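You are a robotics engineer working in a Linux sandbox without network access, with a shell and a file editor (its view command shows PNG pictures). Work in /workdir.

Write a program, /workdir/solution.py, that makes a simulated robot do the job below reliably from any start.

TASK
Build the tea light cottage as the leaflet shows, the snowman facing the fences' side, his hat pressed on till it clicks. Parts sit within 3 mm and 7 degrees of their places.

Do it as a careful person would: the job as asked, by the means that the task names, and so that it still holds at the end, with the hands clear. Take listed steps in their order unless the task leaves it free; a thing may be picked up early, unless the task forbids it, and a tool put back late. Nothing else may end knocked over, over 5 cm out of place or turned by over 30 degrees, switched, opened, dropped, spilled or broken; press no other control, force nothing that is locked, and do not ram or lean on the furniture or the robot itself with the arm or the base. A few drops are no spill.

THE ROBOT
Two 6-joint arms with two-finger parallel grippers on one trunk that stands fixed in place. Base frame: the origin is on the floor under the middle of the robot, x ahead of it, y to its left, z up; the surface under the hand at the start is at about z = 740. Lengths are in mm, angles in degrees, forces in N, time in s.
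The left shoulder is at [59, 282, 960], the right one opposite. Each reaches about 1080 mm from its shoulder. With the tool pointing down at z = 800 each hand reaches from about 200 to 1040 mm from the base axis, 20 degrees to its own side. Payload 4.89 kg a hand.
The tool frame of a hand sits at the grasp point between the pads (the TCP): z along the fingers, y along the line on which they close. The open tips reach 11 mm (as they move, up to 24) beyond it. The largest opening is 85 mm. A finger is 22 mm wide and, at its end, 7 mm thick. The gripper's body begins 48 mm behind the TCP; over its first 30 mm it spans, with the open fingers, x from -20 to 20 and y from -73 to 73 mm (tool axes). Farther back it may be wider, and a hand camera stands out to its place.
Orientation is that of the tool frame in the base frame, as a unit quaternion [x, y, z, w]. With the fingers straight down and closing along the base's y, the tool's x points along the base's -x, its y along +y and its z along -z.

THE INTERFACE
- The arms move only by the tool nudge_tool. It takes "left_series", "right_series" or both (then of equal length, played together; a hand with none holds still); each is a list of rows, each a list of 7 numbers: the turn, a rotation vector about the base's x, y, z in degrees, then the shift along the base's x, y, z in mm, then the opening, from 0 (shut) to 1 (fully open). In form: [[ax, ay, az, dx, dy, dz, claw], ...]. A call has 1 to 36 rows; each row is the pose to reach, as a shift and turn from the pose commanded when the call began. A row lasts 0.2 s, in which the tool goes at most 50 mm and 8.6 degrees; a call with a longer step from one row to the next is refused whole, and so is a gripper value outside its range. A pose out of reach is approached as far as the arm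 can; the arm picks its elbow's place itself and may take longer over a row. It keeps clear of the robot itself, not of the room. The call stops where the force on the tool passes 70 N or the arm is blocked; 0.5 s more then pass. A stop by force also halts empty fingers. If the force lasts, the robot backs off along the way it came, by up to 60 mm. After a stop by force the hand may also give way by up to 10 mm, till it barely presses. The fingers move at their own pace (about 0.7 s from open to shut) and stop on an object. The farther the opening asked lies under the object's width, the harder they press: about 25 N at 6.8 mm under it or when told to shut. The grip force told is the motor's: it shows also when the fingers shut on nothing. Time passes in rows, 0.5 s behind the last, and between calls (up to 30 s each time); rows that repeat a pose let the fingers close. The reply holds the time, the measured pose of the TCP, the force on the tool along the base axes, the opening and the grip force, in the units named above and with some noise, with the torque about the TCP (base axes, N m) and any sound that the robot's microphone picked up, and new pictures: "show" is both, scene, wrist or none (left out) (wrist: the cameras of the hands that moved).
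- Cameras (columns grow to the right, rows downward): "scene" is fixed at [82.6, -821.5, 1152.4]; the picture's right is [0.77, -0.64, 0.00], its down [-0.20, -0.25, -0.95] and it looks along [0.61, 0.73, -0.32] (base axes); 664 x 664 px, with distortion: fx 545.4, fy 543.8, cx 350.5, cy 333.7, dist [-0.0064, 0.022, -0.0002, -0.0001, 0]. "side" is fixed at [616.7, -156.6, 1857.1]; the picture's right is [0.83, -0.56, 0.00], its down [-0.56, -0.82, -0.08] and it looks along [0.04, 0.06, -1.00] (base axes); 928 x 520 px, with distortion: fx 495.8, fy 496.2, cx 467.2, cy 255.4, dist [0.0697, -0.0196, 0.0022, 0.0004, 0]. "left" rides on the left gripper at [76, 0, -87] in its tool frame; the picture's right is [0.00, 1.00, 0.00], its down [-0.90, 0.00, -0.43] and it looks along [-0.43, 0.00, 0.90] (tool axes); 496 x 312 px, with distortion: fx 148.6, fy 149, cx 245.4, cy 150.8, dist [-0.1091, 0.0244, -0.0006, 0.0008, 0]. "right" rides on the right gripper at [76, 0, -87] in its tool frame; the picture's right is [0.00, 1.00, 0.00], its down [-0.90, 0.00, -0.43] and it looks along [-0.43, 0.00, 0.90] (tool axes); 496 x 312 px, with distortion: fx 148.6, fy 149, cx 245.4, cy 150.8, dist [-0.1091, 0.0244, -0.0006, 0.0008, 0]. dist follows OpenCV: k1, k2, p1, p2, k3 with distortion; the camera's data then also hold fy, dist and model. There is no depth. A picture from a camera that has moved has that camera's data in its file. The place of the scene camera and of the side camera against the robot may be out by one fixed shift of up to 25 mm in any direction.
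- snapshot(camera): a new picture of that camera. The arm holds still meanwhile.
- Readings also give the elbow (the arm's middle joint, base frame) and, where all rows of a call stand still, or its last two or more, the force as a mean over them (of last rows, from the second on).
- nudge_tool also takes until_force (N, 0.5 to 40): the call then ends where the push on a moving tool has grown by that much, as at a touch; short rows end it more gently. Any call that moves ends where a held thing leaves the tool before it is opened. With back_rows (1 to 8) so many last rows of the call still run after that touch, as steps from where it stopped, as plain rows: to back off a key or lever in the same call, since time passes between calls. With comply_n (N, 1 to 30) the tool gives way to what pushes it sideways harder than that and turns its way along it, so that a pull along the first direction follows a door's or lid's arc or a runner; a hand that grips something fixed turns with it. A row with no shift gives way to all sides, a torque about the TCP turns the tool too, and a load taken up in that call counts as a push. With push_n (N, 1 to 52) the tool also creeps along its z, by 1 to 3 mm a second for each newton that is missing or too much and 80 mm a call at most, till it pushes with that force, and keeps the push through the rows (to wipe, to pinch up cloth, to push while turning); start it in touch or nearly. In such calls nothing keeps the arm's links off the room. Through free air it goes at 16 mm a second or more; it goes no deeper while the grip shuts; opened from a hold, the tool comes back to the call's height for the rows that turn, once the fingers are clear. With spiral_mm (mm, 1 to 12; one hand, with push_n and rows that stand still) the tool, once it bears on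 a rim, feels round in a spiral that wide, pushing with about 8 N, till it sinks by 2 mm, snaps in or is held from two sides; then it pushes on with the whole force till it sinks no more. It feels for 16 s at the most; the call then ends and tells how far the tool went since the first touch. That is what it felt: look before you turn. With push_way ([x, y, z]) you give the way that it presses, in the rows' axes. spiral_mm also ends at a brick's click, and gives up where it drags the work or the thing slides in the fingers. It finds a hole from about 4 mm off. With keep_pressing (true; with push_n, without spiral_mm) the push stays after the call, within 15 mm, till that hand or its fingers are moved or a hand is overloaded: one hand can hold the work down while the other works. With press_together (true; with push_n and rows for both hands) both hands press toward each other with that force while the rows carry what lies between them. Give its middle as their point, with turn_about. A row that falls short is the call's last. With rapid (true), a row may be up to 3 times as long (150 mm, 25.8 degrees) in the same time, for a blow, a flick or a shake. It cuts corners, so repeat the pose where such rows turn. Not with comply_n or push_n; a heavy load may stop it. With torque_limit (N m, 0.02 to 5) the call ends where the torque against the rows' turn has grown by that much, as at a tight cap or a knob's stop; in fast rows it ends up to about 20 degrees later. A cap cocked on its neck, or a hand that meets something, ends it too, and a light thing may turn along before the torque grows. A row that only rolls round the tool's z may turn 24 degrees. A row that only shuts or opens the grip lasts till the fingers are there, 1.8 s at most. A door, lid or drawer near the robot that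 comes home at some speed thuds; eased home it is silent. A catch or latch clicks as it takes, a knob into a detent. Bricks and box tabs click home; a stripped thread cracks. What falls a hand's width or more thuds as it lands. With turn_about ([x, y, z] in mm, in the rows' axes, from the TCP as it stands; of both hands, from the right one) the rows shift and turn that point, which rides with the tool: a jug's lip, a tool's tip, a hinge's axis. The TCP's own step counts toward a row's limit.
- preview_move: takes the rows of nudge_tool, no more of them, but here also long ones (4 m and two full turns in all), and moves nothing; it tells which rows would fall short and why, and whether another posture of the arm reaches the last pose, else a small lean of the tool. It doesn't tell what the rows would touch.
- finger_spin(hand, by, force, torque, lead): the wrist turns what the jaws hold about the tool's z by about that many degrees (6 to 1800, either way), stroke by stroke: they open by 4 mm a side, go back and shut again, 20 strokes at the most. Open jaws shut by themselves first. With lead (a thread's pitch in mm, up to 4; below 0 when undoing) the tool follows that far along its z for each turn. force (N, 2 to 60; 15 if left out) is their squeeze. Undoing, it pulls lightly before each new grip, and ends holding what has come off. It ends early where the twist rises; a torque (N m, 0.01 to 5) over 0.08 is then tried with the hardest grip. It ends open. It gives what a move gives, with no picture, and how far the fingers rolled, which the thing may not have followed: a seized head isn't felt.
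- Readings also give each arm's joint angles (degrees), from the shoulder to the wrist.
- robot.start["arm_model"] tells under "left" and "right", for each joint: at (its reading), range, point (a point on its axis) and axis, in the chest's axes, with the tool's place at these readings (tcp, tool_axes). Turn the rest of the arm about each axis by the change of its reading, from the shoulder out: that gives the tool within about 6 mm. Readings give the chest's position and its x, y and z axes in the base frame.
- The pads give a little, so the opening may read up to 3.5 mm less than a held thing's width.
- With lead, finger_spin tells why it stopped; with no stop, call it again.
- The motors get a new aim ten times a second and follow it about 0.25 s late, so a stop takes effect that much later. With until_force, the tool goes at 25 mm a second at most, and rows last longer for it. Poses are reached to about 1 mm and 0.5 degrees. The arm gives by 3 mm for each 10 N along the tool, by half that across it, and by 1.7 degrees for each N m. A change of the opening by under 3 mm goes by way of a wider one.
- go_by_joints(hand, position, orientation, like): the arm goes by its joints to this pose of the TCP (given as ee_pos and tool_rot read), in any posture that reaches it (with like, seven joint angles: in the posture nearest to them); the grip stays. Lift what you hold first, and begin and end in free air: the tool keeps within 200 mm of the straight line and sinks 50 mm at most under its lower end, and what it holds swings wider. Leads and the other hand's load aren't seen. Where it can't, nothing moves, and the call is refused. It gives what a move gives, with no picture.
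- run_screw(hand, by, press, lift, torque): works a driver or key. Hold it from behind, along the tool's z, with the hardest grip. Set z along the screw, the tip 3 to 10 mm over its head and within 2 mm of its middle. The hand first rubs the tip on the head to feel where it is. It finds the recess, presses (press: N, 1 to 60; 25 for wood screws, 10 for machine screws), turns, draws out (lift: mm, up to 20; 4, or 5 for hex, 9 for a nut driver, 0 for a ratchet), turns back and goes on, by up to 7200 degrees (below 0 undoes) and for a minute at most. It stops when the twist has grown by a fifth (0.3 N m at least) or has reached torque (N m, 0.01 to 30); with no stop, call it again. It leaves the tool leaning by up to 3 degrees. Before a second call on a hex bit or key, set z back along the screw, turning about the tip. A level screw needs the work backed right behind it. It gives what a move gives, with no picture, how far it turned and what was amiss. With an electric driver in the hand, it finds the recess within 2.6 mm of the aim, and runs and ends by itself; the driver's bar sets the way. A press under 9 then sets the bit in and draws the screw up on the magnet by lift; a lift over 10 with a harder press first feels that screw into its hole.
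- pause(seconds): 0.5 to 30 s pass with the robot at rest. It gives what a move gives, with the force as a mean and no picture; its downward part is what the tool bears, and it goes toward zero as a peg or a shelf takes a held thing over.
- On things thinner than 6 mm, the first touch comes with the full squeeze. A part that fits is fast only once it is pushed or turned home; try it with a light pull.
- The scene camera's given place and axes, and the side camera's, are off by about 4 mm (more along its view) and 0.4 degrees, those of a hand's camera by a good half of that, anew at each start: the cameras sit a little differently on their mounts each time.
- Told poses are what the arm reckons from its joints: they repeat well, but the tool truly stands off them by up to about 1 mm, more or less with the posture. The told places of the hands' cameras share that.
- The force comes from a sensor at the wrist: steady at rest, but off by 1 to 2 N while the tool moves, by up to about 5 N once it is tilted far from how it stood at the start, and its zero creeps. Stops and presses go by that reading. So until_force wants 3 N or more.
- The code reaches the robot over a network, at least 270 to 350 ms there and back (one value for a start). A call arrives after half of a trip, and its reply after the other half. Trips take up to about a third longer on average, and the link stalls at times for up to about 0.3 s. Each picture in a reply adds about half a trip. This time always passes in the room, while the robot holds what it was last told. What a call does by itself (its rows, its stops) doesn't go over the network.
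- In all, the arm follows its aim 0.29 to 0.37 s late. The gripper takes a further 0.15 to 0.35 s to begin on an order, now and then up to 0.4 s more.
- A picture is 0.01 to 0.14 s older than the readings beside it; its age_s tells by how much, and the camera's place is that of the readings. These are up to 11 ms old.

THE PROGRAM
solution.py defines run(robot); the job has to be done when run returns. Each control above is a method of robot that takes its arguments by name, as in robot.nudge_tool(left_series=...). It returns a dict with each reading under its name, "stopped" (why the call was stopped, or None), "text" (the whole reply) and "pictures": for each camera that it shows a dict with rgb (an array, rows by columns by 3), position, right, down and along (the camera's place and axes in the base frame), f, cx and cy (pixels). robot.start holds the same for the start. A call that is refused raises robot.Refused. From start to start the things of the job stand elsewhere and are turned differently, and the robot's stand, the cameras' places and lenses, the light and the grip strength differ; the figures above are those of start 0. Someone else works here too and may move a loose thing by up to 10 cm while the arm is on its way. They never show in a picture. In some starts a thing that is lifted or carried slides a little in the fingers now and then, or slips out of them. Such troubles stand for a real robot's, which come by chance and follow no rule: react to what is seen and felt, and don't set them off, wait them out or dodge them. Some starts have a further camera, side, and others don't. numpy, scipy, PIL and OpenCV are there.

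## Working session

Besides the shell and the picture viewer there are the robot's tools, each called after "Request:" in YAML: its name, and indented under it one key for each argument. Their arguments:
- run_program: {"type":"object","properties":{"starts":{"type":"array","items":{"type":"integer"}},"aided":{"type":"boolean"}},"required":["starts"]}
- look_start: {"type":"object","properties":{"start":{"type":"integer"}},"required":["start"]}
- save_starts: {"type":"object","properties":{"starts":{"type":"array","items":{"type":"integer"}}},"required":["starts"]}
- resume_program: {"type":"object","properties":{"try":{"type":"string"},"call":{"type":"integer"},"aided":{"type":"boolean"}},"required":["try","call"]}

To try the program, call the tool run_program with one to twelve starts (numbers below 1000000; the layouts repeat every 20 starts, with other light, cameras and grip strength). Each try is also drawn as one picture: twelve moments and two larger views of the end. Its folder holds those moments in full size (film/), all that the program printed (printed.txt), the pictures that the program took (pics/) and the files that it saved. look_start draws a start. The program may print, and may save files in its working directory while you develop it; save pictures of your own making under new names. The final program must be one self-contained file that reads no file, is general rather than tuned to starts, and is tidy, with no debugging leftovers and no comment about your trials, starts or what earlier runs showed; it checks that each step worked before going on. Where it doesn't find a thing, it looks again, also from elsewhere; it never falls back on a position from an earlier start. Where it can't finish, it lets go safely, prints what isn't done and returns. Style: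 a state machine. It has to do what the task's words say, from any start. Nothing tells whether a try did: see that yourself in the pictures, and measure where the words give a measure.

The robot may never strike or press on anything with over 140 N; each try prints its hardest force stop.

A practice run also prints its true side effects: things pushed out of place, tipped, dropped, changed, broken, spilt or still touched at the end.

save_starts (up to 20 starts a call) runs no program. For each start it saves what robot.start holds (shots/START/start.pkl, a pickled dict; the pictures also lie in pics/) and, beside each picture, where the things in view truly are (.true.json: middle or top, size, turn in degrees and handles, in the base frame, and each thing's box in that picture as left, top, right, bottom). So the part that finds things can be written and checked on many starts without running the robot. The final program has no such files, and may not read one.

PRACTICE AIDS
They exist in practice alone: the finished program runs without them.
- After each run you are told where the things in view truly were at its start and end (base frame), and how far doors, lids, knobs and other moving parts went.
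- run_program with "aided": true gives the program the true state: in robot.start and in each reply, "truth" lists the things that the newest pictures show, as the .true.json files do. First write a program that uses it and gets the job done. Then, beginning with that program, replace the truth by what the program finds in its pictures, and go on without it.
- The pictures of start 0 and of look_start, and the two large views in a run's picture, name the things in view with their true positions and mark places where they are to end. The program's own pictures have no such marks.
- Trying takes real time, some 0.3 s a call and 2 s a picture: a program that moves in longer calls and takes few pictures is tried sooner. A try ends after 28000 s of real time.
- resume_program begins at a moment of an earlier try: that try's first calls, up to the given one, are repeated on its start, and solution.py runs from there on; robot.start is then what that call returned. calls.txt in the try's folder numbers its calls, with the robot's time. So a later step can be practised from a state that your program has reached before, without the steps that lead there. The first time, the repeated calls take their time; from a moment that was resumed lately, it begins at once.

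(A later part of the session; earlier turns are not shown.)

```bash
cd /workdir && cat src/c_vision.py
```

```text
# ---------------------------------------------------------------------------------- pictures

GAMMA = 2.2
NEAR = 130.0  # nearer edges count for less, as the models' own errors show in them


@functools.lru_cache(maxsize=None)
def pixel_rays(lens, width, height):
    """The unit ray of each pixel in the camera's axes."""
    fx, fy, cx, cy, *distortion = lens
    pixels = np.mgrid[:height, :width][::-1].reshape(2, -1, 1).transpose(1, 2, 0).astype(float)
    flat = cv2.undistortPointsIter(pixels, np.array([[fx, 0, cx], [0, fy, cy], [0, 0, 1]]),
                                   np.array(distortion), None, None, (3, 40, 1e-6))
    return unit(np.dstack([flat.reshape(height, width, 2), np.ones((height, width))])).astype('f4')


def sample(image, pixels, method=cv2.INTER_LINEAR):
    """The image's values at pixel positions of any array shape."""
    flat = pixels.reshape(-1, 2).astype('f4')
    padded = np.resize(flat, (len(flat) // 1024 + 1, 1024, 2))
    values = cv2.remap(image, padded, None, method, borderMode=cv2.BORDER_REPLICATE)
    return values.reshape(-1, *image.shape[2:])[:len(flat)].reshape(pixels.shape[:-1] + image.shape[2:])


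@dataclass(eq=False)
class Camera:
    """What is learnt about a hand camera: its pose in the tool frame, and its colour cast."""
    mount: np.ndarray
    white: np.ndarray = field(default_factory=lambda: np.full(3, 170.0))


class View:
    """One picture, with the hand that carries its camera and stands in it."""

    def __init__(self, picture, camera, hand):
        self.camera, self.hand = camera, hand
        self.lens = (picture['f'], picture.get('fy', picture['f']), picture['cx'], picture['cy'],
                     *picture.get('dist', np.zeros(5)))
        self.rgb = np.asarray(picture['rgb'])
        self.size = np.array(self.rgb.shape[1::-1])

    @property
    def pose(self):
        return self.hand.pose @ self.camera.mount

    @property
    def eye(self):
        return self.pose[:3, 3]

    def image(self):
        return cv2.GaussianBlur((self.rgb / self.camera.white).astype('f4'), (0, 0), 0.6)

    def light(self):
        """The picture in linear light, where blur leaves an edge in its place."""
        return cv2.GaussianBlur((self.rgb / self.camera.white).astype('f4') ** GAMMA, (0, 0), 0.6)

    def project(self, points):
        return self.project_local(*np.moveaxis(apply(inv(self.pose), points), -1, 0))

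    def project_local(self, x, y, z):
        fx, fy, cx, cy, k1, k2, p1, p2, k3 = map(float, self.lens)
        depth = np.maximum(z, 1e-2)
        x, y = np.clip(x / depth, -3, 3), np.clip(y / depth, -3, 3)
        r2 = x * x + y * y
        gain = 1 + r2 * (k1 + r2 * (k2 + r2 * k3)) + 2 * (p1 * y + p2 * x)
        return np.stack([fx * (x * gain + p2 * r2) + cx, fy * (y * gain + p1 * r2) + cy], -1)

    def rays(self, pixels):
        return unit(sample(pixel_rays(self.lens, *self.size), pixels) @ self.pose[:3, :3].T)

    def exposed(self, colours):
        return np.minimum(colours, 255 / self.camera.white)

    def holds(self, pixels, margin=0):
        return ((pixels >= margin) & (pixels <= self.size - 1 - margin)).all(-1)


class Outline:
    """Points on the edges of some bodies that a view should show, with the colour step at each."""

    def __init__(self, bodies, view, scene, shadowed=False):
        self.view = view
        eye, segments = view.eye, []
        for body in bodies:
            shape = body.shape
            facing = (shape.normals @ apply(inv(body.pose), eye) + shape.offsets > 0)[shape.edge_faces]
            shown = facing.any(1) & (shape.creased | ~facing.all(1))
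            segments.append(apply(body.pose, shape.edges[shown]))
        starts, ends = np.vstack(segments).transpose(1, 0, 2)
        lengths = norm(view.project(ends) - view.project(starts), axis=1).clip(1e-3, 400)
        counts = np.ceil(lengths ** 0.8 / 1.5).astype(int)
        edge = np.repeat(np.arange(len(counts)), counts)
        along = (np.arange(len(edge)) - (counts.cumsum() - counts)[edge] + 0.5) / counts[edge]
        ways = (ends - starts)[edge]
        points = starts[edge] + along[:, None] * ways
        pixels = view.project(points)
        across = unit(view.project(points + 0.1 * unit(ways)) - pixels)[:, ::-1] * (1, -1)
        inside = view.holds(pixels, 4)
        points, pixels, across, edge = points[inside], pixels[inside], across[inside], edge[inside]
        probes = [unit(points - eye), view.rays(pixels - 0.6 * across), view.rays(pixels + 0.6 * across)]
        nearness, owner, classes, colour = (
            np.split(values, 3) for values in trace([view.hand, *bodies, *scene], eye, np.vstack(probes)))
        self.step = view.exposed(colour[2]) - view.exposed(colour[1])
        jump = np.abs(nearness[2] - nearness[1]) > 0.06 * np.maximum(nearness[1], nearness[2])
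        ranges = norm(points - eye, axis=1)
        keep = (nearness[0] * (ranges - 0.6) < 1) & (owner[1] != 0) & (owner[2] != 0)
        keep &= (norm(self.step, axis=1) > 0.05) | jump
        if shadowed:
            self.step = ALBEDO[classes[2]] - ALBEDO[classes[1]]
        self.points, self.across, self.step = points[keep], across[keep], self.step[keep]
        self.share = (np.minimum(lengths / counts / 1.5, 1)[edge] * np.minimum(ranges / NEAR, 1) ** 4)[keep]

    def responses(self, pixels, offsets):
        """How strongly the picture steps in the expected way, at offsets across each edge."""
        spots = np.r_[offsets[:2] - 1, offsets] + 0.5
        profile = sample(self.view.light, pixels[:, None] + spots[:, None] * self.across[:, None],
                         cv2.INTER_CUBIC)
        level = np.maximum(profile.mean(1, keepdims=True), 0.03)
        slope = (profile[:, 2:] - profile[:, :-2]) / (GAMMA * level ** (1 - 1 / GAMMA))
        size = norm(self.step, axis=1, keepdims=True)
        trust = size ** 2 / (size ** 2 + 0.25 ** 2)
        return trust * (slope * unit(self.step)[:, None]).sum(2) + (1 - trust) * norm(slope, axis=2)

    def match(self, pixels, reach):
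        """The offset of the likeliest edge within reach of each pixel, and its strength."""
        offsets = np.arange(-np.ceil(reach) - 0.5, np.ceil(reach) + 0.6, 0.5)
        response = self.responses(pixels, offsets)
        left, middle, right = response[:, :-2], response[:, 1:-1], response[:, 2:]
        peaks = np.where((middle > left) & (middle >= right), np.maximum(middle, 0), 0)
        best = (np.sqrt(peaks) * np.exp(-(offsets[1:-1] / reach) ** 2)).argmax(1)
        left, middle, right, strength = (values[np.arange(len(best)), best]
                                         for values in (left, middle, right, peaks))
        fraction = 0.25 * (right - left) / np.maximum(2 * middle - left - right, 1e-6)
        return offsets[1:-1][best] + fraction.clip(-0.25, 0.25), strength

    def jacobian(self, points, frame):
        """How far each edge moves across itself, per mm and degree of a motion in the frame."""
        base = self.view.project(points)
        gradient = np.stack([((self.view.project(points + 0.01 * axis) - base) * self.across).sum(1)
                             for axis in frame[:3, :3].T], 1) / 0.01
        return np.hstack([gradient, np.radians(np.cross(apply(inv(frame), points), gradient))])


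def fit(bodies, views, scene, spread, frame=None, reaches=(4, 2.5, 1.5), mount_spread=None, shadowed=False):
    """Moves the bodies, as one, so that their edges fall on those in the views.

    spread is the prior's deviation for three shifts and three turns in the frame. With
    mount_spread the error of the camera's mount is fitted too. Returns which part of the
    edges that tell about these motions was found in place.
    """
    frame = pose(bodies[0].middle) if frame is None else frame
    scene = [body for body in scene if body not in bodies]
    prior = 1 / np.maximum(np.r_[spread, mount_spread or np.zeros(6)], 1e-4) ** 2
    state, camera = np.zeros(12), views[0].camera
    first_poses, first_mount = [body.pose for body in bodies], camera.mount
    motion = np.eye(4)
    for reach in reaches:
        outlines = [Outline(bodies, view, scene, shadowed) for view in views]
        outlines = [(outline, apply(inv(motion), outline.points)) for outline in outlines]
        for _ in range(3):
            rows, misses, weights, strengths, expected = [np.zeros((0, 12))], [[]], [[]], [[]], [[]]
            for outline, first_points in outlines:
                points = apply(motion, first_points)
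                miss, strength = outline.match(outline.view.project(points), reach)
                rows.append(np.hstack([outline.jacobian(points, frame),
                                       -outline.jacobian(points, outline.view.pose)]))
                misses.append(miss)
                weights.append(outline.share * strength ** 2 / (strength ** 2 + 0.06 ** 2) / 0.6 ** 2)
                strengths.append(strength)
                expected.append(outline.share * norm(outline.step, axis=1).clip(0.2, 0.4) ** 2)
            rows, misses, weights, expected = map(np.concatenate, (rows, misses, weights, expected))
            change = np.zeros(12)
            for scale in (0.6, 0.4, 0.3, 0.3):
                robust = weights / (1 + ((misses - rows @ change) / (scale * reach)) ** 2)
                information = rows.T * robust @ rows + np.diag(prior)
                change = np.linalg.solve(information, rows.T * robust @ misses - prior * state)
            state += change
            motion = frame @ twist(state[:6]) @ inv(frame)
            for body, first_pose in zip(bodies, first_poses):
                body.pose = motion @ first_pose
            if mount_spread:
                camera.mount = first_mount @ twist(state[6:])
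    met = (np.abs(misses - rows @ change) < 0.8) & (np.concatenate(strengths) > 0.025)
    expected *= np.sqrt(rows ** 2 @ (1 / prior))
    return expected @ met / (expected.sum() + 1e-6)


def traits(image):
    """Brightness contrast and hue, in which shadows count for little."""
    red, green, blue = np.moveaxis(np.log(image + 0.2), 2, 0)
    brightness = (red + green + blue) / 3
    return np.dstack([brightness - 0.8 * cv2.GaussianBlur(brightness, (0, 0), 3.5),
                      1.2 * (red - green), 1.2 * (green - blue)])


@dataclass
class Merit:
    """How much better the views are explained with a body than without it."""
    gain: float  # the fall of the squared error
    share: float  # which part of the error around the body that is
    energy: float  # the square sum of what it adds, small where it is hardly in view
    body: Body


def imprint(body, view, scene, margin):
    """In a window round the body: what it adds, what the scene leaves unexplained, its pixels."""
    pixels = view.project(body.corners)
    low = np.maximum(pixels.min(0) - margin, 0).astype(int)
    high = np.minimum(pixels.max(0) + margin + 1, view.size).astype(int)
    if (high - low).min() < margin + 4:
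        return None
    fine = 2 if np.prod(high - low) < 9000 else 1
    columns, rows = ((np.arange(a * fine, b * fine) + 0.5) / fine - 0.5 for a, b in zip(low, high))
    rays = view.rays(np.dstack(np.meshgrid(columns, rows)).reshape(-1, 2))
    near, owner, _, behind = trace([view.hand, *scene], view.eye, rays)
    own_near, _, _, own = trace([body], view.eye, rays)
    covered = own_near > near

    def shrunk(values):
        image = values.reshape(len(rows), len(columns), -1).astype('f4')
        return cv2.resize(image, tuple(high - low), interpolation=cv2.INTER_AREA)

    def seen(colours):
        blurred = cv2.GaussianBlur(shrunk(colours ** GAMMA), (0, 0), 0.9) ** (1 / GAMMA)
        return traits(view.exposed(blurred)).astype('f4')

    around = np.ones((5, 5))
    clear = (cv2.dilate(shrunk((owner == 0) & ~covered), around) == 0)[..., None]
    counted = (cv2.dilate(shrunk(covered), around) > 0)[..., None] & clear
    without = seen(behind)
    return ((seen(np.where(covered[:, None], own, behind)) - without) * counted,
            (traits(view.image[low[1]:high[1], low[0]:high[0]]) - without) * clear, counted.astype('f4'))


def merit(body, views, scene, shifts=np.zeros((1, 3))):
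    """The merit of the body at the best of some small shifts."""
    scene = [other for other in scene if other is not body]
    product, unexplained, energy = np.zeros(len(shifts)), np.zeros(len(shifts)), 0.0
    for view in views:
        moves = (view.project(body.middle + shifts) - view.project(body.middle)).clip(-40, 40)
        pad = int(np.ceil(np.abs(moves).max()))
        layers = imprint(body, view, scene, 8 + pad)
        if layers:
            added, rest, counted = layers
            rest = np.pad(rest, ((pad, pad), (pad, pad), (0, 0)))
            product += sample(cv2.matchTemplate(rest, added, cv2.TM_CCORR), moves + pad)
            unexplained += sample(cv2.matchTemplate((rest ** 2).sum(2), counted, cv2.TM_CCORR), moves + pad)
            energy += (added ** 2).sum()
    gain = 2 * product - energy
    share = gain / (unexplained + 8)
    k = (share - 0.002 * norm(shifts, axis=1)).argmax()
    return Merit(gain[k], share[k], energy, body.at(pose(shifts[k]) @ body.pose))


def grid(reach, step, first=X, second=Y):
    """Shifts that cover a square."""
    steps = np.arange(-reach, reach + step / 2, step)
    return np.array([a * first + b * second for a in steps for b in steps])
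```

```bash
cd /workdir && cat src/d_search.py src/e_arm.py
```

```text
# ------------------------------------------------------------------------------------ search

def hue(colours):
    return np.diff(colours, axis=-1) / (colours.sum(-1, keepdims=True) + 0.2)


def table_white(views):
    """The table's colour in a camera; where it is overexposed, the dark hand tells the level."""
    colours = np.vstack([view.rgb[:150:3, 100:-100:3].reshape(-1, 3) for view in views]).astype(float)
    bright = colours.mean(1) > 0.7 * np.percentile(colours.mean(1), 80)
    white = np.median(colours[bright & (np.ptp(colours, axis=1) < 0.22 * colours.max(1))], axis=0)
    hand = np.median([view.rgb[-25:, 230:270] for view in views])
    return np.maximum(white, 5 * hand) if white.max() > 250 else white


def table_area(views):
    """The two opposite corners of the light table top, as far as the views show it."""
    x, y = np.mgrid[200:1150:10, -900:900:10]
    points = np.dstack([x, y, np.full(x.shape, TABLE_Z)])
    votes = np.zeros(x.shape)
    for view in views:
        pixels = view.project(points)
        colours = sample(view.image, pixels)
        plain = (norm(hue(colours), axis=2) < 0.02) & (colours.mean(2) > 0.7)
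        votes += np.where(plain, 1, -1) * (view.holds(pixels) & (pixels[..., 1] < view.size[1] / 2))
    _, labels = cv2.connectedComponents(cv2.erode((votes > 0).astype('u1'), np.ones((3, 3))))
    sizes = np.bincount(labels.ravel()) * (np.arange(labels.max() + 1) > 0)
    top = points[(sizes > 0.2 * sizes.max())[labels], :2]
    near, right = top.min(0) - 15
    return np.array([(near, right), (top[:, 0].max() + 10, right + TABLE_WIDTH)])


def within(area, points):
    return ((points[..., :2] > area[0]) & (points[..., :2] < area[1])).all(-1)


class Evidence:
    """For each pixel of a view, how well each colour explains what the known things don't."""

    def __init__(self, view, scene, area):
        self.view, self.maps, self.likeness = view, {}, {}
        self.rays = pixel_rays(view.lens, *view.size).reshape(-1, 3) @ view.pose[:3, :3].T
        self.nearness, self.expected = np.zeros(len(self.rays)), np.zeros(self.rays.shape)
        ranges = (TABLE_Z - view.eye[2]) / np.minimum(self.rays[:, 2], -1e-3)
        self.on_table = within(area, view.eye + self.rays * ranges[:, None])
        self.plain = np.zeros(len(self.rays), bool)
        self.hues, self.brightness = hue(view.image), view.image.mean(2)
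        self.usable = self.explained = None
        self.add([view.hand, *scene])

    def grid(self, values):
        return values.reshape(*self.view.size[::-1], *values.shape[1:]).astype('f4')

    def add(self, bodies):
        nearness, _, classes, colours = trace(bodies, self.view.eye, self.rays)
        covered = nearness > self.nearness
        if covered.any():
            self.nearness[covered], self.expected[covered] = nearness[covered], colours[covered]
            self.plain[covered] = PLAIN[classes[covered]]
            self.maps, self.explained = {}, None

    def explain(self):
        expected = self.view.exposed(cv2.GaussianBlur(self.grid(self.expected), (0, 0), 1.0))
        hues, brightness = hue(expected).astype('f4'), expected.mean(2).astype('f4')
        ratio = (self.brightness + 0.1) / (brightness + 0.1)
        shade = cv2.medianBlur((100 * ratio.clip(0.6, 1.2)).astype('u1'), 41) / np.float32(100)
        hue_slack, slack = (cv2.morphologyEx(values, cv2.MORPH_GRADIENT, np.ones((3, 3)))
                            for values in (hues, np.log(brightness + 0.1)))
        error = (((self.hues - hues) / (0.011 + 0.7 * hue_slack + 0.1 * np.abs(hues))) ** 2).sum(2)
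        error += (np.log(ratio / shade) / (0.08 + 0.7 * slack)) ** 2
        self.explained = np.exp(-error / 2)
        self.usable = cv2.erode(self.grid(self.plain & self.on_table), np.ones((5, 5)))

    def of(self, colour):
        if colour not in self.likeness:
            albedo = ALBEDO[colour]
            shade = (self.brightness / albedo.mean()).clip(0.4, 1.3)
            nearest = self.view.exposed(shade[..., None] * albedo).astype('f4')
            slack = 0.008 + 0.3 * norm(hue(albedo)) + 0.004 / (self.brightness[..., None] + 0.05)
            error = (((self.hues - hue(nearest)) / slack) ** 2).sum(2)
            error += ((self.brightness - nearest.mean(2)) / 0.08) ** 2
            self.likeness[colour] = np.exp(-error / 2).astype('f4')
        if self.explained is None:
            self.explain()
        if colour not in self.maps:
            like, explained = self.likeness[colour], self.explained
            self.maps[colour] = self.usable * ((1 - explained) * (1.2 * like - 0.2)
                                               + explained * (0.85 * like - 1))
        return self.maps[colour]

    def support(self, shape, poses, count):
        """The evidence for each pose, summed over so many points of the shape's skin."""
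        points, faces, areas = (values[:count] for values in shape.skin)
        totals = np.zeros(len(poses))
        local = (inv(self.view.pose) @ poses).astype('f4')
        middles = local[:, :3, :3] @ shape.middle + local[:, :3, 3]
        seen = np.flatnonzero(self.view.holds(self.view.project_local(*middles.T), -shape.radius / 2))
        if len(seen):
            axes, origins = local[seen, :3, :3], local[seen, :3, 3:]
            spots = axes @ points.T.astype('f4') + origins
            facing = -(spots * (axes @ shape.normals[faces].T.astype('f4'))).sum(1)
            ranges = np.sqrt((spots ** 2).sum(1))
            pixels = self.view.project_local(*spots.transpose(1, 0, 2))
            column, row = (pixels.clip(0, self.view.size - 1) + 0.5).astype('i4').transpose(2, 0, 1)
            index = row * self.view.size[0] + column
            weights = np.maximum(facing, 0) / ranges ** 3 * self.view.holds(pixels)
            weights *= self.nearness[index] * (ranges - 4) < 1
            for colour in np.unique(shape.colours[faces]):
                own = shape.colours[faces] == colour
                totals[seen] += (self.of(colour).ravel()[index[:, own]] * weights[:, own]) @ areas[own]
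        return totals * self.view.lens[0] ** 2 * len(shape.skin[0]) / len(points)


@functools.lru_cache(maxsize=None)
def resting_poses(name):
    """The ways a part can rest on a level surface at z = 0, upright first."""
    shape = KINDS[name].shape
    hull = ConvexHull(shape.corners)
    centre = np.average(shape.skin[0], 0, shape.skin[2])
    poses = [shift(z=-shape.corners[:, 2].min())]
    for plane, triangle in zip(hull.equations, shape.corners[hull.simplices]):
        weights = np.linalg.solve(np.r_[np.c_[triangle.T, plane[:3]], [[1, 1, 1, 0]]], np.r_[centre, 1])
        if weights[:3].min() > -0.02 and all(other[2, :3] @ plane[:3] > -0.97 for other in poses):
            axes = Rotation.align_vectors([-Z], [plane[:3]])[0].as_matrix()
            poses.append(pose((0, 0, -plane[3]), axes))
    return np.array(poses)


class Search:
    """Finds things in a set of views, given what is known of the scene."""

    def __init__(self, views, scene, area):
        self.views, self.scene, self.area = views, list(scene), area
        self.evidence = [Evidence(view, scene, area) for view in views]
        self.random = np.random.default_rng(len(scene))

    def add(self, body):
        self.scene.append(body)
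        for evidence in self.evidence:
            evidence.add([body])

    def support(self, shape, poses, count):
        total = sum(evidence.support(shape, poses, count) for evidence in self.evidence)
        return np.where(within(self.area, poses[:, :3, 3]), total, -1e9)

    def proposals(self, kind, stances, count):
        """Poses that put a point of the skin behind a pixel that speaks for its colour."""
        points, faces, _ = kind.shape.skin
        colours, batches = kind.shape.colours[faces], []
        for colour in np.unique(colours):
            own = points[colours == colour]
            odds = np.array([cv2.blur(evidence.of(colour), (3, 3))[::2, ::2]
                             for evidence in self.evidence]).clip(0).astype(float) ** 2 + 1e-9
            size = int(count * (len(own) / len(points) + 1 / len(set(colours))) / 2)
            which, row, column = np.unravel_index(
                self.random.choice(odds.size, size, p=odds.ravel() / odds.sum()), odds.shape)
            poses = stances[self.random.integers(len(stances), size=size)]
            turns = np.outer(self.random.uniform(-kind.swivel, kind.swivel, size), Z)
            poses[:, :3, :3] = Rotation.from_rotvec(turns, degrees=True).as_matrix() @ poses[:, :3, :3]
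            spots = (poses[:, :3, :3] @ self.random.choice(own, size)[..., None])[..., 0] + poses[:, :3, 3]
            for k, view in enumerate(self.views):
                rays = view.rays(2.0 * np.c_[column, row][which == k])
                ranges = (spots[which == k, 2] - view.eye[2]) / np.minimum(rays[:, 2], -1e-3)
                poses[which == k, :3, 3] += view.eye + rays * ranges[:, None] - spots[which == k]
            batches.append(poses)
        return np.concatenate(batches)

    def climb(self, kind, poses, tilting):
        """Improves each pose by random steps that grow shorter."""
        shape, reach = kind.shape, 3 + kind.shape.radius / 8
        spread = np.array([reach, reach, 3 * tilting, 10 * tilting, 10 * tilting, kind.swivel / 13])
        for scale in (1, 0.8, 0.6, 0.45, 0.3, 0.2, 0.12):
            steps = self.random.normal(size=(len(poses), 20, 6)) * spread * scale
            steps[:, 0] = 0
            trials = np.repeat(poses, 20, axis=0)
            middles = trials[:, :3, :3] @ shape.middle + trials[:, :3, 3] + steps.reshape(-1, 6)[:, :3]
            trials[:, :3, :3] = (Rotation.from_rotvec(steps.reshape(-1, 6)[:, 3:], degrees=True).as_matrix()
                                 @ trials[:, :3, :3])
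            trials[:, :3, 3] = middles - trials[:, :3, :3] @ shape.middle
            scores = self.support(shape, trials, 300).reshape(-1, 20)
            poses = trials[np.arange(len(poses)) * 20 + scores.argmax(1)]
        return poses, scores.max(1)

    def possible(self, shape, poses):
        """Those of the poses in which the shape neither floats nor is sunk into a known thing."""
        points = np.r_[[shape.middle], shape.skin[0][:40]] @ poses[:, :3, :3].transpose(0, 2, 1)
        points[:, 0, 2] = (poses[:, 2, :3] @ shape.corners.T).min(1) - 5
        points += poses[:, None, :3, 3]
        inside = np.zeros(points.shape[:2], bool)
        for body in self.scene:
            near = norm(points - body.middle, axis=2) < body.shape.radius
            inside[near] |= body.shape.distance(apply(inv(body.pose), points[near])) < -2
        faults = inside[:, 1:].mean(1) + ~inside[:, 0]
        return poses[faults <= max(0.15, faults.min())]

    def best(self, kind, stances, tilting):
        """The merit of that body of this kind which explains the views best."""
        shape = kind.shape
        poses = self.proposals(kind, stances, 6000)
        poses = self.possible(shape, poses[np.argsort(-self.support(shape, poses, 60))[:1500]])[:600]
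        poses = distinct(shape, poses, self.support(shape, poses, 300), 24, 2)
        poses, scores = self.climb(kind, poses, False)
        count = 14 if shape.radius < 70 else 6
        trials = [(placed, False) for placed in distinct(shape, poses, scores, count, 2)]
        if tilting:
            poses, scores = self.climb(kind, distinct(shape, poses, scores, 8, 3), True)
            trials += [(placed, True) for placed in distinct(shape, poses, scores, 4, 2)]
        slid, shifts = [], grid(18, 1.5) if shape.radius < 70 else grid(90, 3)
        for placed, free in trials:
            body = Body(kind.name, shape, placed)
            slid.append((merit(body, best_views(body, self.views, 3), self.scene, shifts), free))
        results = []
        for found, free in sorted(slid, key=lambda trial: -trial[0].share)[:4]:
            body, views = found.body, best_views(found.body, self.views, 4)
            fit([body], views, self.scene, (4, 4, 4 * free, 8 * free, 8 * free, 8), reaches=(4, 3, 2))
            results.append((merit(body, views, self.scene).share - 0.03 * free, body))
        body = max(results, key=lambda result: result[0])[1]
        views = best_views(body, self.views, 4)
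        body.pose = likeliest_turn(body, views, self.scene)
        return merit(body, views, self.scene)


def distinct(shape, poses, scores, count, per_place):
    """The best poses, but only a few of them from any one place."""
    middles = poses[:, :3, :3] @ shape.middle + poses[:, :3, 3]
    chosen, near = [], max(20, shape.radius / 7)
    for k in np.argsort(-scores):
        if len(chosen) < count and (norm(middles[chosen] - middles[k], axis=1) < near).sum() < per_place:
            chosen.append(k)
    return poses[chosen]


def best_views(body, views, count):
    """The views that show the most of a body."""
    points = apply(body.pose, body.shape.skin[0][:60])

    def shown(view):
        rays = points - view.eye
        free = trace([view.hand], view.eye, unit(rays))[0] * norm(rays, axis=1) < 1
        return (free & view.holds(view.project(points))).mean() / norm(body.middle - view.eye)

    return sorted(views, key=shown, reverse=True)[:count]


def likeliest_turn(body, views, scene):
    """The body's pose, turned to that one of its nearly equal aspects which the views show."""
    scene = [other for other in scene if other is not body]
    count = KINDS[body.name].lookalikes
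    trials = [body.at(body.pose @ turn(Z, 360 * k / count)) for k in range(count)]
    if count > 1:
        trials.sort(key=lambda trial: -merit(trial, views, scene).gain)
    return trials[0].pose


# -------------------------------------------------------------------------------------- arms

DOWN = turn(Y, 180)
CAMERA_AT = (76, 0, -87)
PARKING = np.array([340, 380, 1080])  # of the left hand; the right one's is opposite


class Trouble(Exception):
    """A move could not be planned, or it did not go as planned."""


def tool_pose(state):
    """The pose for a position, a tilt about x and y, and a turn about the vertical."""
    return pose(state[:3]) @ turn((*state[3:5], 0)) @ turn(Z, state[5]) @ DOWN


def tool_state(tool):
    tilt = unit(np.cross(-Z, tool[:3, 2])) * lean(tool @ DOWN)
    return np.r_[tool[:3, 3], tilt[:2], heading(turn(-tilt) @ tool @ DOWN)]


def leg(start, end, step=30.0):
    """The poses on the way from one tool state to another."""
    count = max(norm((end - start)[:3]) / step, (norm((end - start)[3:5]) + abs(end - start)[5]) / 7.5)
    return [tool_pose(state) for state in np.linspace(start, end, int(count + 0.99) + 1)[1:]]


def hand_at(tool, opening):
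    return Body('hand', hand_shape(int(np.clip(round(opening), 0, OPEN))), tool)


@dataclass
class Posture:
    stretch: float  # from the shoulder to the wrist's first joint
    roll: float  # the angle of the last joint
    joints: np.ndarray  # the middles of the wrist's three joints, and a point of the forearm


class Arm:
    """One arm: what it has been told, what it reads, what it holds and how it gets somewhere."""

    def __init__(self, robot, side):
        self.robot, self.side = robot, side
        self.shoulder = np.add(robot.start['chest position'], robot.start['arm_model'][side]['point'][0])
        self.parking = pose(PARKING * (1, np.sign(self.shoulder[1]), 1)) @ DOWN
        self.parked_partner = hand_at(pose(self.parking[:3, 3] * (1, -1, 1)) @ DOWN, OPEN)
        self.load = self.grip = self.first_grip = self.held_width = None
        self.clicked = False
        self.read(robot.start)
        self.aim, self.opening = self.tool, min(self.width, OPEN)
        picture = robot.start['pictures'][side]
        axes = Rotation.from_matrix(np.transpose([picture[name] for name in ('right', 'down', 'along')]))
        self.camera = Camera(inv(self.tool) @ pose(picture['position'], axes.as_matrix()))

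    def read(self, reply):
        self.reply = reply
        self.tool = pose(reply[f'{self.side}_ee_pos'],
                         Rotation.from_quat(reply[f'{self.side}_tool_rot']).as_matrix())
        self.width, self.force = reply[f'{self.side}_width'], reply[f'{self.side}_contact_force']
        self.clicked |= bool(re.search('heard.*(snap|click)', reply['text']))
        if self.load:
            self.load.pose = self.tool @ inv(self.grip)

    def hold(self, body):
        self.load, self.held_width, self.clicked = body, self.width, False
        self.grip = self.first_grip = inv(body.pose) @ self.tool

    @property
    def slipped(self):
        """Whether the pads have lost the place at which they held the load."""
        return self.load is not None and self.width < min(0.8 * self.held_width, self.held_width - 3)

    def posture(self, tool, slack=0.0):
        """How the arm stands with the tool there; None if that is near or beyond its limits."""
        wrist = tool[:3, 3] - 242 * tool[:3, 2]
        (x, y, _), offset = wrist - self.shoulder, -134 * np.sign(self.shoulder[1])
        if np.hypot(x, y) < 260 - slack:
            return None
        bearing = np.arctan2(y, x) - np.arcsin(offset / np.hypot(x, y))
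        left = np.array([-np.sin(bearing), np.cos(bearing), 0])
        link = np.cross(tool[:3, 2], left)
        if norm(link) < 0.45 - slack / 100:
            return None
        link = unit(link)
        roll = np.degrees(np.arctan2(link @ tool[:3, 1], -link @ tool[:3, 0]))
        first = wrist - 100 * link - offset * left
        stretch = norm(first - self.shoulder)
        if stretch > 800 + slack or abs(roll) > 163 + slack:
            return None
        forearm = first + 0.3 * (self.shoulder - first)
        return Posture(stretch, roll, np.array([wrist, wrist - 100 * link, first, forearm]))

    def room(self, tool, opening, obstacles, enough=15.0):
        """The free space round the hand and the wrist at a pose; below zero if out of reach."""
        posture = self.posture(tool, 10)
        if posture is None:
            return -100.0
        for body in obstacles:
            if norm(posture.joints - body.middle, axis=1).min() < body.shape.radius + 80:
                enough = min(enough, body.shape.distance(apply(inv(body.pose), posture.joints)).min() - 58)
        return gap(hand_at(tool, opening), obstacles, enough)

    def clear(self, poses, obstacles, margin, sag=0):
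        """Whether the hand and its load keep the margin at all these poses."""
        opening = self.width if self.load else self.opening
        return all(self.room(tool, opening, obstacles, margin) >= margin
                   and (not self.load or gap(self.load.at(shift(z=-sag) @ tool @ inv(self.grip)),
                                             obstacles, margin) >= margin)
                   for tool in poses)

    def drawn_in(self, point, inset):
        """The point, moved level toward the shoulder, but not too near it."""
        way = (self.shoulder - point) * (1, 1, 0)
        return point + np.clip(norm(way) - 330, 0, inset) * unit(way)

    def route(self, goal, obstacles):
        """The lowest free way to the goal (up, across and down), or None."""
        obstacles = [body for body in obstacles if body is not self.load]
        start, end = tool_state(self.aim), tool_state(goal)
        spin = (end[5] - start[5] + 180) % 360 - 180
        detours = sorted(itertools.product((0, 25, 50, 80, 120, 170), (0, 70, 150)), key=sum)
        for (margin, narrows), (rise, inset), way in itertools.product(
                ((14, 3), (6, 0)), detours, (spin, spin - np.copysign(360, spin))):
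            end[5] = start[5] + way
            up, over = (np.r_[self.drawn_in(state[:3], inset)[:2], max(start[2], end[2]) + rise, state[3:]]
                        for state in (start, end))
            legs = leg(start, up), leg(up, over), leg(over, end)
            postures = [self.posture(tool, 10) for tool in itertools.chain(*legs)]
            if (all(postures) and all(abs(a.roll - b.roll) < 90 for a, b in zip(postures, postures[1:]))
                    and self.clear(legs[0][-1:] + leg(up, over, 20), obstacles, margin, margin)
                    and self.clear(legs[0] + legs[2], obstacles, narrows)):
                return sum(legs, [])
        return None

    def send(self, poses, opening=None, look=False, **options):
        """One call along the poses; an opening is taken up at the end. Returns why it stopped."""
        openings = [self.opening] * len(poses)
        if opening is not None:
            self.opening = min(opening, OPEN)
        extra = (opening is not None) + 2 * look + (not poses)
        poses, openings = poses + ([self.aim] + poses)[-1:] * extra, openings + [self.opening] * extra
        rows = [[*rotation_vector(tool @ inv(self.aim)), *(tool - self.aim)[:3, 3], width / OPEN]
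                for tool, width in zip(poses, openings)]
        if look:
            options['show'] = 'wrist'
        options[f'{self.side}_series'] = np.array(rows).tolist()
        held = not self.slipped
        try:
            self.read(self.robot.nudge_tool(**options))
        except self.robot.Refused as refusal:
            raise Trouble(f'a move was refused ({refusal})') from refusal
        stopped, way = self.reply['stopped'], unit((poses[-1] - self.aim)[:3, 3])
        self.aim = poses[-1]
        if stopped and 'until_force' in options:
            self.aim = pose(way * (way @ (self.tool - self.aim)[:3, 3])) @ self.aim
        if stopped and ('until_force' not in options or norm((self.tool - self.aim)[:3, 3]) > 2):
            self.aim = self.tool
        if held and self.slipped:
            raise Trouble(f'the {self.load.name} has slipped')
        return stopped

    def follow(self, poses, opening=None, look=False):
        """Goes along the poses through free air; with look, it returns the view from the end."""
        while True:
            now, poses = poses[:20], poses[20:]
            stopped = self.send(now) if poses else self.send(now, opening, look)
            if stopped:
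                raise Trouble(stopped)
            if now:  # the joints stick at random round the commanded pose, so the readings are averaged
                self.aim = pose((self.tool - self.aim)[:3, 3] / 4) @ self.aim
            if not poses:
                return self.view() if look else None

    def travel(self, goal, obstacles, look=False):
        poses = self.route(goal, obstacles)
        if poses is None:
            raise Trouble(f'the {self.side} arm finds no free way')
        return self.follow(poses, look=look)

    def line(self, goal, step=30.0):
        start, end = tool_state(self.aim), tool_state(goal)
        end[5] = start[5] + (end[5] - start[5] + 180) % 360 - 180
        return leg(start, end, step)

    def view(self):
        return View(self.reply['pictures'][self.side], self.camera, hand_at(self.tool, self.width))

    def vantage(self, tool, obstacles):
        """The pose, or one a little above or nearer, at which the open hand is well clear."""
        for rise, inset in sorted(itertools.product((0, 25, 50, 90), (0, 35, 80)), key=sum):
            trial = pose(self.drawn_in(tool[:3, 3], inset) + rise * Z, tool[:3, :3])
            if self.posture(trial) and self.room(trial, OPEN, obstacles, 10) >= 10:
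                return trial
        return None
```

```bash
cd /workdir && cat src/f_plan.py src/g_world.py
```

```text
# ---------------------------------------------------------------------------------- planning

HOVER, POISE = 35.0, 6.0  # heights over its entry at which a held part is looked at
APPROACH, RELEASE = 12.0, 8.0  # how much wider than a part the fingers come and go
BACK_OFF = 45.0


@dataclass(eq=False)
class Place:
    """Where a part is to go: its pose on a carrier, and the height at which it enters there."""
    carrier: Body
    offset: np.ndarray
    entry: float
    final: bool = False
    aside: np.ndarray = field(default_factory=lambda: np.zeros(3))  # the side it comes from

    @property
    def pose(self):
        return self.carrier.pose @ self.offset

    def above(self, height):
        """The part's pose at a height over its entry."""
        aside = self.carrier.pose[:3, :3] @ self.aside * (height > POISE)
        return pose(aside + (self.entry + height) * Z) @ self.pose


@dataclass(eq=False)
class Move:
    """How a part gets to a place: the arm, the tool's pose on the part and the width held."""
    part: Body
    place: Place
    arm: Arm
    grip: np.ndarray
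    width: float
    cost: float


class Guesses:
    """By how much a place may lie off its measure (x, y, heading), given where the part didn't go in."""

    def __init__(self, kind):
        self.kind = kind
        self.offsets = np.random.default_rng(0).standard_t(3, (800, 3)) * (0.5, 0.5, kind.doubt)
        self.weights = np.ones(len(self.offsets))
        self.best, self.misses = np.zeros(3), 0

    def fitting(self, offset):
        errors = np.abs(self.offsets - offset)
        return (errors[:, :2] + np.radians(errors[:, 2:]) * self.kind.foot[::-1] < self.kind.play).all(1)

    def rule_out(self, offset):
        self.weights[self.fitting(offset)] *= 0.1
        self.best = max(self.offsets, key=lambda other: self.weights @ self.fitting(other))
        self.misses += 1


@functools.lru_cache(maxsize=None)
def grips(name):
    """All tool poses on a part, with the width and the cost of each."""
    options = [(pose(pinch.point) @ turn(Z, direction + flip) @ DOWN @ turn(Y, pitch)
                @ shift(z=depth - fingertip(pinch.width)), pinch.width, pinch.cost + 0.5 * rank)
               for pinch in KINDS[name].pinches
               for direction, flip, pitch, (rank, depth) in itertools.product(
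                   pinch.headings, (0, 180), range(-180, 180, 15), enumerate(pinch.depths))]
    frames, widths, costs = (np.array(values) for values in zip(*options))
    if KINDS[name].faced:
        costs += 3 * ((frames @ (*CAMERA_AT, 1))[:, 1] > -30)
    return frames, widths, costs


def slant(tools):
    return np.degrees(np.arccos(np.clip(-tools[..., 2, 2], -1, 1)))


def station_cost(arm, tool, width, spare, lifted, obstacles):
    """The cost of taking or leaving a part with the tool there; infinite if it can't be done."""
    path = [tool @ shift(z=-BACK_OFF * k / 2) for k in range(3)]
    if slant(tool) > 5:
        path += [shift(z=BACK_OFF * k / 2) @ tool for k in (1, 2)]
    postures = [arm.posture(step) for step in path + [lifted]]
    if not all(postures):
        return np.inf
    opening = min(width + spare, OPEN)
    room = arm.room(tool, width, obstacles, 6.0)
    for step in path + [lifted]:
        room = arm.room(step, opening, obstacles, room) if room >= 1 else room
    if room < 1:
        return np.inf
    stretch, roll = (max(abs(getattr(posture, name)) for posture in postures) for name in ('stretch', 'roll'))
    return 0.3 * (6 - room) + max(stretch - 760, 0) / 60 + max(roll - 135, 0) / 40


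def plan_move(part, place, arms, obstacles, failed=(), budget=14.0):
    """The cheapest way to bring a part to a place in one grip, or None; it shuns failed moves."""
    kind = KINDS[part.name]
    frames, widths, costs = grips(part.name)
    others = [body for body in obstacles if body is not part]
    turns = np.array([turn(Z, 360 * k / kind.symmetry) for k in range(kind.symmetry)])
    takes, leaves = part.pose @ frames, (place.pose @ turns)[:, None] @ frames
    base = costs + (slant(takes) / 30) ** 1.5 + (slant(leaves) / 30) ** 1.5
    base[(slant(takes) > 62) | (slant(leaves) > 62)] = np.inf
    spin = (3 - np.einsum('gij,tgij->tg', takes[:, :3, :3], leaves[..., :3, :3])) / 20
    base = np.array([base + spin + (3 - np.einsum('ij,gij->g', arm.aim[:3, :3], takes[:, :3, :3])) / 20
                     + (norm(part.middle - arm.shoulder) + norm(place.pose[:3, 3] - arm.shoulder)) / 1000
                     for arm in arms])
    for move in failed:
        if move.arm in arms:
            alike = np.einsum('ij,gij->g', move.grip[:3, :3], frames[:, :3, :3]) > 2.8
            base[arms.index(move.arm)] += 0.4 + 0.8 * alike
    known, best = {}, None

    def station(arm, tool, width, spare, lift):
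        key = (arm.side, spare, *tool.round(1).ravel())
        if key not in known:
            known[key] = station_cost(arm, tool, width, spare, lift @ tool, others + [arm.parked_partner])
        return known[key]

    @functools.lru_cache(maxsize=None)
    def fits_round(g):
        return gap(hand_at(part.pose @ frames[g], widths[g] + APPROACH), [part], 1.0) >= 1

    for a, t, g in zip(*np.unravel_index(np.argsort(base, axis=None), base.shape)):
        cost = base[a, t, g]
        if cost >= budget:
            break
        cost += station(arms[a], takes[g], widths[g], APPROACH, shift(z=BACK_OFF))
        if cost < budget and fits_round(g):
            cost += station(arms[a], leaves[t, g], widths[g], RELEASE, place.above(HOVER) @ inv(place.pose))
            if cost < budget:
                best = Move(part, replace(place, offset=place.offset @ turns[t]), arms[a],
                            frames[g], widths[g], cost)
                budget = cost
    return best


# ------------------------------------------------------------------------------------- world

FOUND, SURE = 0.2, 0.6  # shares of the error that a thing must explain
TRAYS = ('large tray', 'small tray')
CARRIERS = (*TRAYS, 'plinth')


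def composite(kind, riders):
    """A carrier and the (name, offset) parts that stand in it, as one kind of thing."""
    return replace(kind, shape=Shape(kind.shape.source + [
        (apply(offset, corners), *colours)
        for name, offset in riders for corners, *colours in KINDS[name].shape.source]))


def stances(name, tops=(0, TRAY, PLINTH), upright=False):
    """The poses in which a thing can rest at these heights, but for its position and heading."""
    rests = resting_poses(name)
    if not KINDS[name].pinches:
        return shift(z=TABLE_Z) @ rests[:1]
    poses = [shift(z=TABLE_Z + top) @ rest for top in tops for rest in rests[:1 if upright else None]]
    sunk = [shift(z=TABLE_Z + top - SOCKET) for top in tops if top and name in SOCKETS]
    return np.array(poses + sunk)


def levelled(body, stance):
    """The body's pose, put into a stance with the least turn and with no shift of its middle."""
    upward = body.pose[:3, :3] @ stance[2, :3]
    righting = pose(axes=Rotation.align_vectors([Z], [upward])[0].as_matrix())
    result = about(body.middle, righting) @ body.pose
    result[2, 3] = stance[2, 3]
    return result


class World:
    """What is known of the table and of the things on it."""

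    def __init__(self):
        self.table = Body('table', TABLE, shift(z=TABLE_Z))
        self.bodies, self.walls, self.area = [self.table], [], None
        self.seats = {}  # for a part that stands in the plinth or a tray: that, and its pose there

    def enclose(self):
        """Puts the room's walls behind the leaflet's stand and at the table's left edge."""
        self.area[1, 0] = self.named('leaflet')[0].pose[0, 3] + 195
        far, left = self.area[1]
        self.walls = [Body('wall', Shape([(box(x, y, (0, 1500)), 'table')]), pose())
                      for x, y in (((far, far + 300), 1500), (1500, (left, left + 300)))]

    def named(self, name):
        return [body for body in self.bodies if body.name == name]

    def without(self, *bodies):
        return [body for body in self.bodies if body not in bodies]

    def riders(self, carrier):
        return [part for part, (base, _) in self.seats.items() if base is carrier]

    def ground(self, point):
        """How high over the table the plinth or tray under a point is."""
        carriers = [body for body in self.bodies if body.name in CARRIERS]
        nearness = trace([self.table, *carriers], np.r_[point[:2], TABLE_Z + 50], -Z[None])[0][0]
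        return min((0, TRAY, PLINTH), key=lambda top: abs(50 - 1 / nearness - top))

    def seat(self, part, carrier, offset):
        self.seats[part] = carrier, offset
        part.pose = carrier.pose @ offset

    def put(self, body, new_pose):
        body.pose = new_pose
        for part in self.riders(body):
            part.pose = new_pose @ self.seats[part][1]

    def forget(self, body):
        self.seats.pop(body, None)
        self.bodies = self.without(body)

    def discover(self, names, views, upright=True):
        """Searches for one more thing of each name, a tray with its parts. True if it found any."""
        search, count = Search(views, self.bodies, self.area), len(self.bodies)
        for name in names:
            kind, found = KINDS[name], None
            riders = [rider for rider in SLOTS.get(name, ()) if KINDS[rider[0]].slotted]
            poses = stances(name, (0, TRAY), True) if upright else stances(name)
            for _ in range(3):
                if found is None or found.share < (0.1 if name == 'leaflet' else 1.5 * FOUND):
                    other = search.best(composite(kind, riders), poses, bool(kind.pinches))
                    found = other if found is None or other.share > found.share else found
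            if found.share > FOUND or name in ('plinth', 'leaflet'):
                body = Body(name, kind.shape, found.body.pose)
                for part_name, offset in riders:
                    self.seat(Body(part_name, KINDS[part_name].shape, None), body, offset)
                for new in [body, *self.riders(body)]:
                    self.bodies.append(new)
                    search.add(new)
        return len(self.bodies) > count

    def track(self, carrier, views, reaches=(4, 2.5, 1.5)):
        """Fits a carrier with all that stands in it, after a search if it has been moved."""
        group = [carrier, *self.riders(carrier)]
        rest, stance, before = self.without(*group), stances(carrier.name), carrier.pose

        def fits_at(guess):
            self.put(carrier, levelled(carrier.at(guess), stance[0]))
            return fit(group, views, rest, (3, 3, 1, 0.15, 0.15, 2), reaches=reaches) > 0.5

        if fits_at(before):
            return True
        kind = composite(KINDS[carrier.name], [(part.name, self.seats[part][1]) for part in group[1:]])
        found = Search(views, rest, self.area).best(kind, stance, False)
        if found.share > FOUND and fits_at(found.body.pose):
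            return True
        self.put(carrier, before)
        return False

    def settle(self, part, views):
        """Fits a loose part; it rests flat unless the views clearly show it tilted."""
        rest = self.without(part)
        free = merit(part, views, rest, grid(10, 1)).body
        free.pose = likeliest_turn(free, views, rest)
        fit([free], views, rest, (4, 4, 4, 8, 8, 8), reaches=(5, 3, 2, 1.5))
        corners = part.shape.corners
        flat = part.at(min((levelled(free, stance) for stance in stances(part.name, [self.ground(free.middle)])),
                           key=lambda trial: norm(apply(trial, corners) - free.corners)))
        fit([flat], views, rest, (3, 3, 0.3, 0, 0, 6), reaches=(3, 2, 1.5))
        tilted, resting = merit(free, views, rest), merit(flat, views, rest)
        return tilted if tilted.share > resting.share + 0.04 else resting

    def locate(self, part, views):
        """Updates a part's pose from close views, also if it was moved. False if it isn't there."""
        if part in self.seats:
            self.track(self.seats[part][0], views)
            standing = part.at(part.pose)
            fit([standing], views, self.without(part), (0.4, 0.4, 0.1, 0, 0, 1), reaches=(2, 1.5))
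            if merit(standing, views, self.without(part)).share > SURE:
                part.pose = standing.pose
                return True
        found = self.settle(part, views)
        if found.share < SURE:
            near = np.clip(part.middle[:2] + [[-140], [140]], *self.area)
            other = Search(views, self.without(part), near).best(KINDS[part.name], stances(part.name), True)
            before, part.pose = part.pose, other.body.pose
            other, part.pose = self.settle(part, views), before
            found = other if other.share > found.share + 0.05 else found
        if norm(found.body.middle - part.middle) > 5:
            self.seats.pop(part, None)
        part.pose = found.body.pose
        return found.share > FOUND

    def missing(self, part, views):
        """Whether the views should show much of the part's outline, and do not."""
        rest = self.without(part)
        shown = sum(Outline([part], view, rest).share.sum() for view in views)
        return shown > 60 and fit([part.at(part.pose)], views, rest, np.ones(6), reaches=(2.5, 1.5)) < 0.3

    def clearing(self, part):
        """A point of the table near the robot that has much room round it."""
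        points = np.array([(x, y, TABLE_Z) for x in range(400, 760, 20) for y in range(-400, 300, 20)])
        room = np.min([body.shape.distance(apply(inv(body.pose), points + 10 * Z))
                       for body in self.without(part, self.table)], axis=0)
        return points[np.argmax(room.clip(0, 130) - norm(points - (520, 0, TABLE_Z), axis=1) / 10)]

    def stopovers(self, part):
        """Places where a part can be set down to be gripped anew: free slots, then the table."""
        for tray in sum(map(self.named, TRAYS), []):
            for name, slot in SLOTS[tray.name]:
                vacant = gap(part.at(tray.pose @ slot), self.without(part, tray, self.table)) > 3
                if SOCKETS[name] == SOCKETS.get(part.name) and vacant:
                    yield Place(tray, slot, SOCKET)
        x, y, _ = self.clearing(part)
        for lying in resting_poses(part.name)[int(part.name in SOCKETS):]:
            for degrees in range(0, 360, 45):
                yield Place(self.table, spot(x, y, 0, degrees) @ lying, 0)
```

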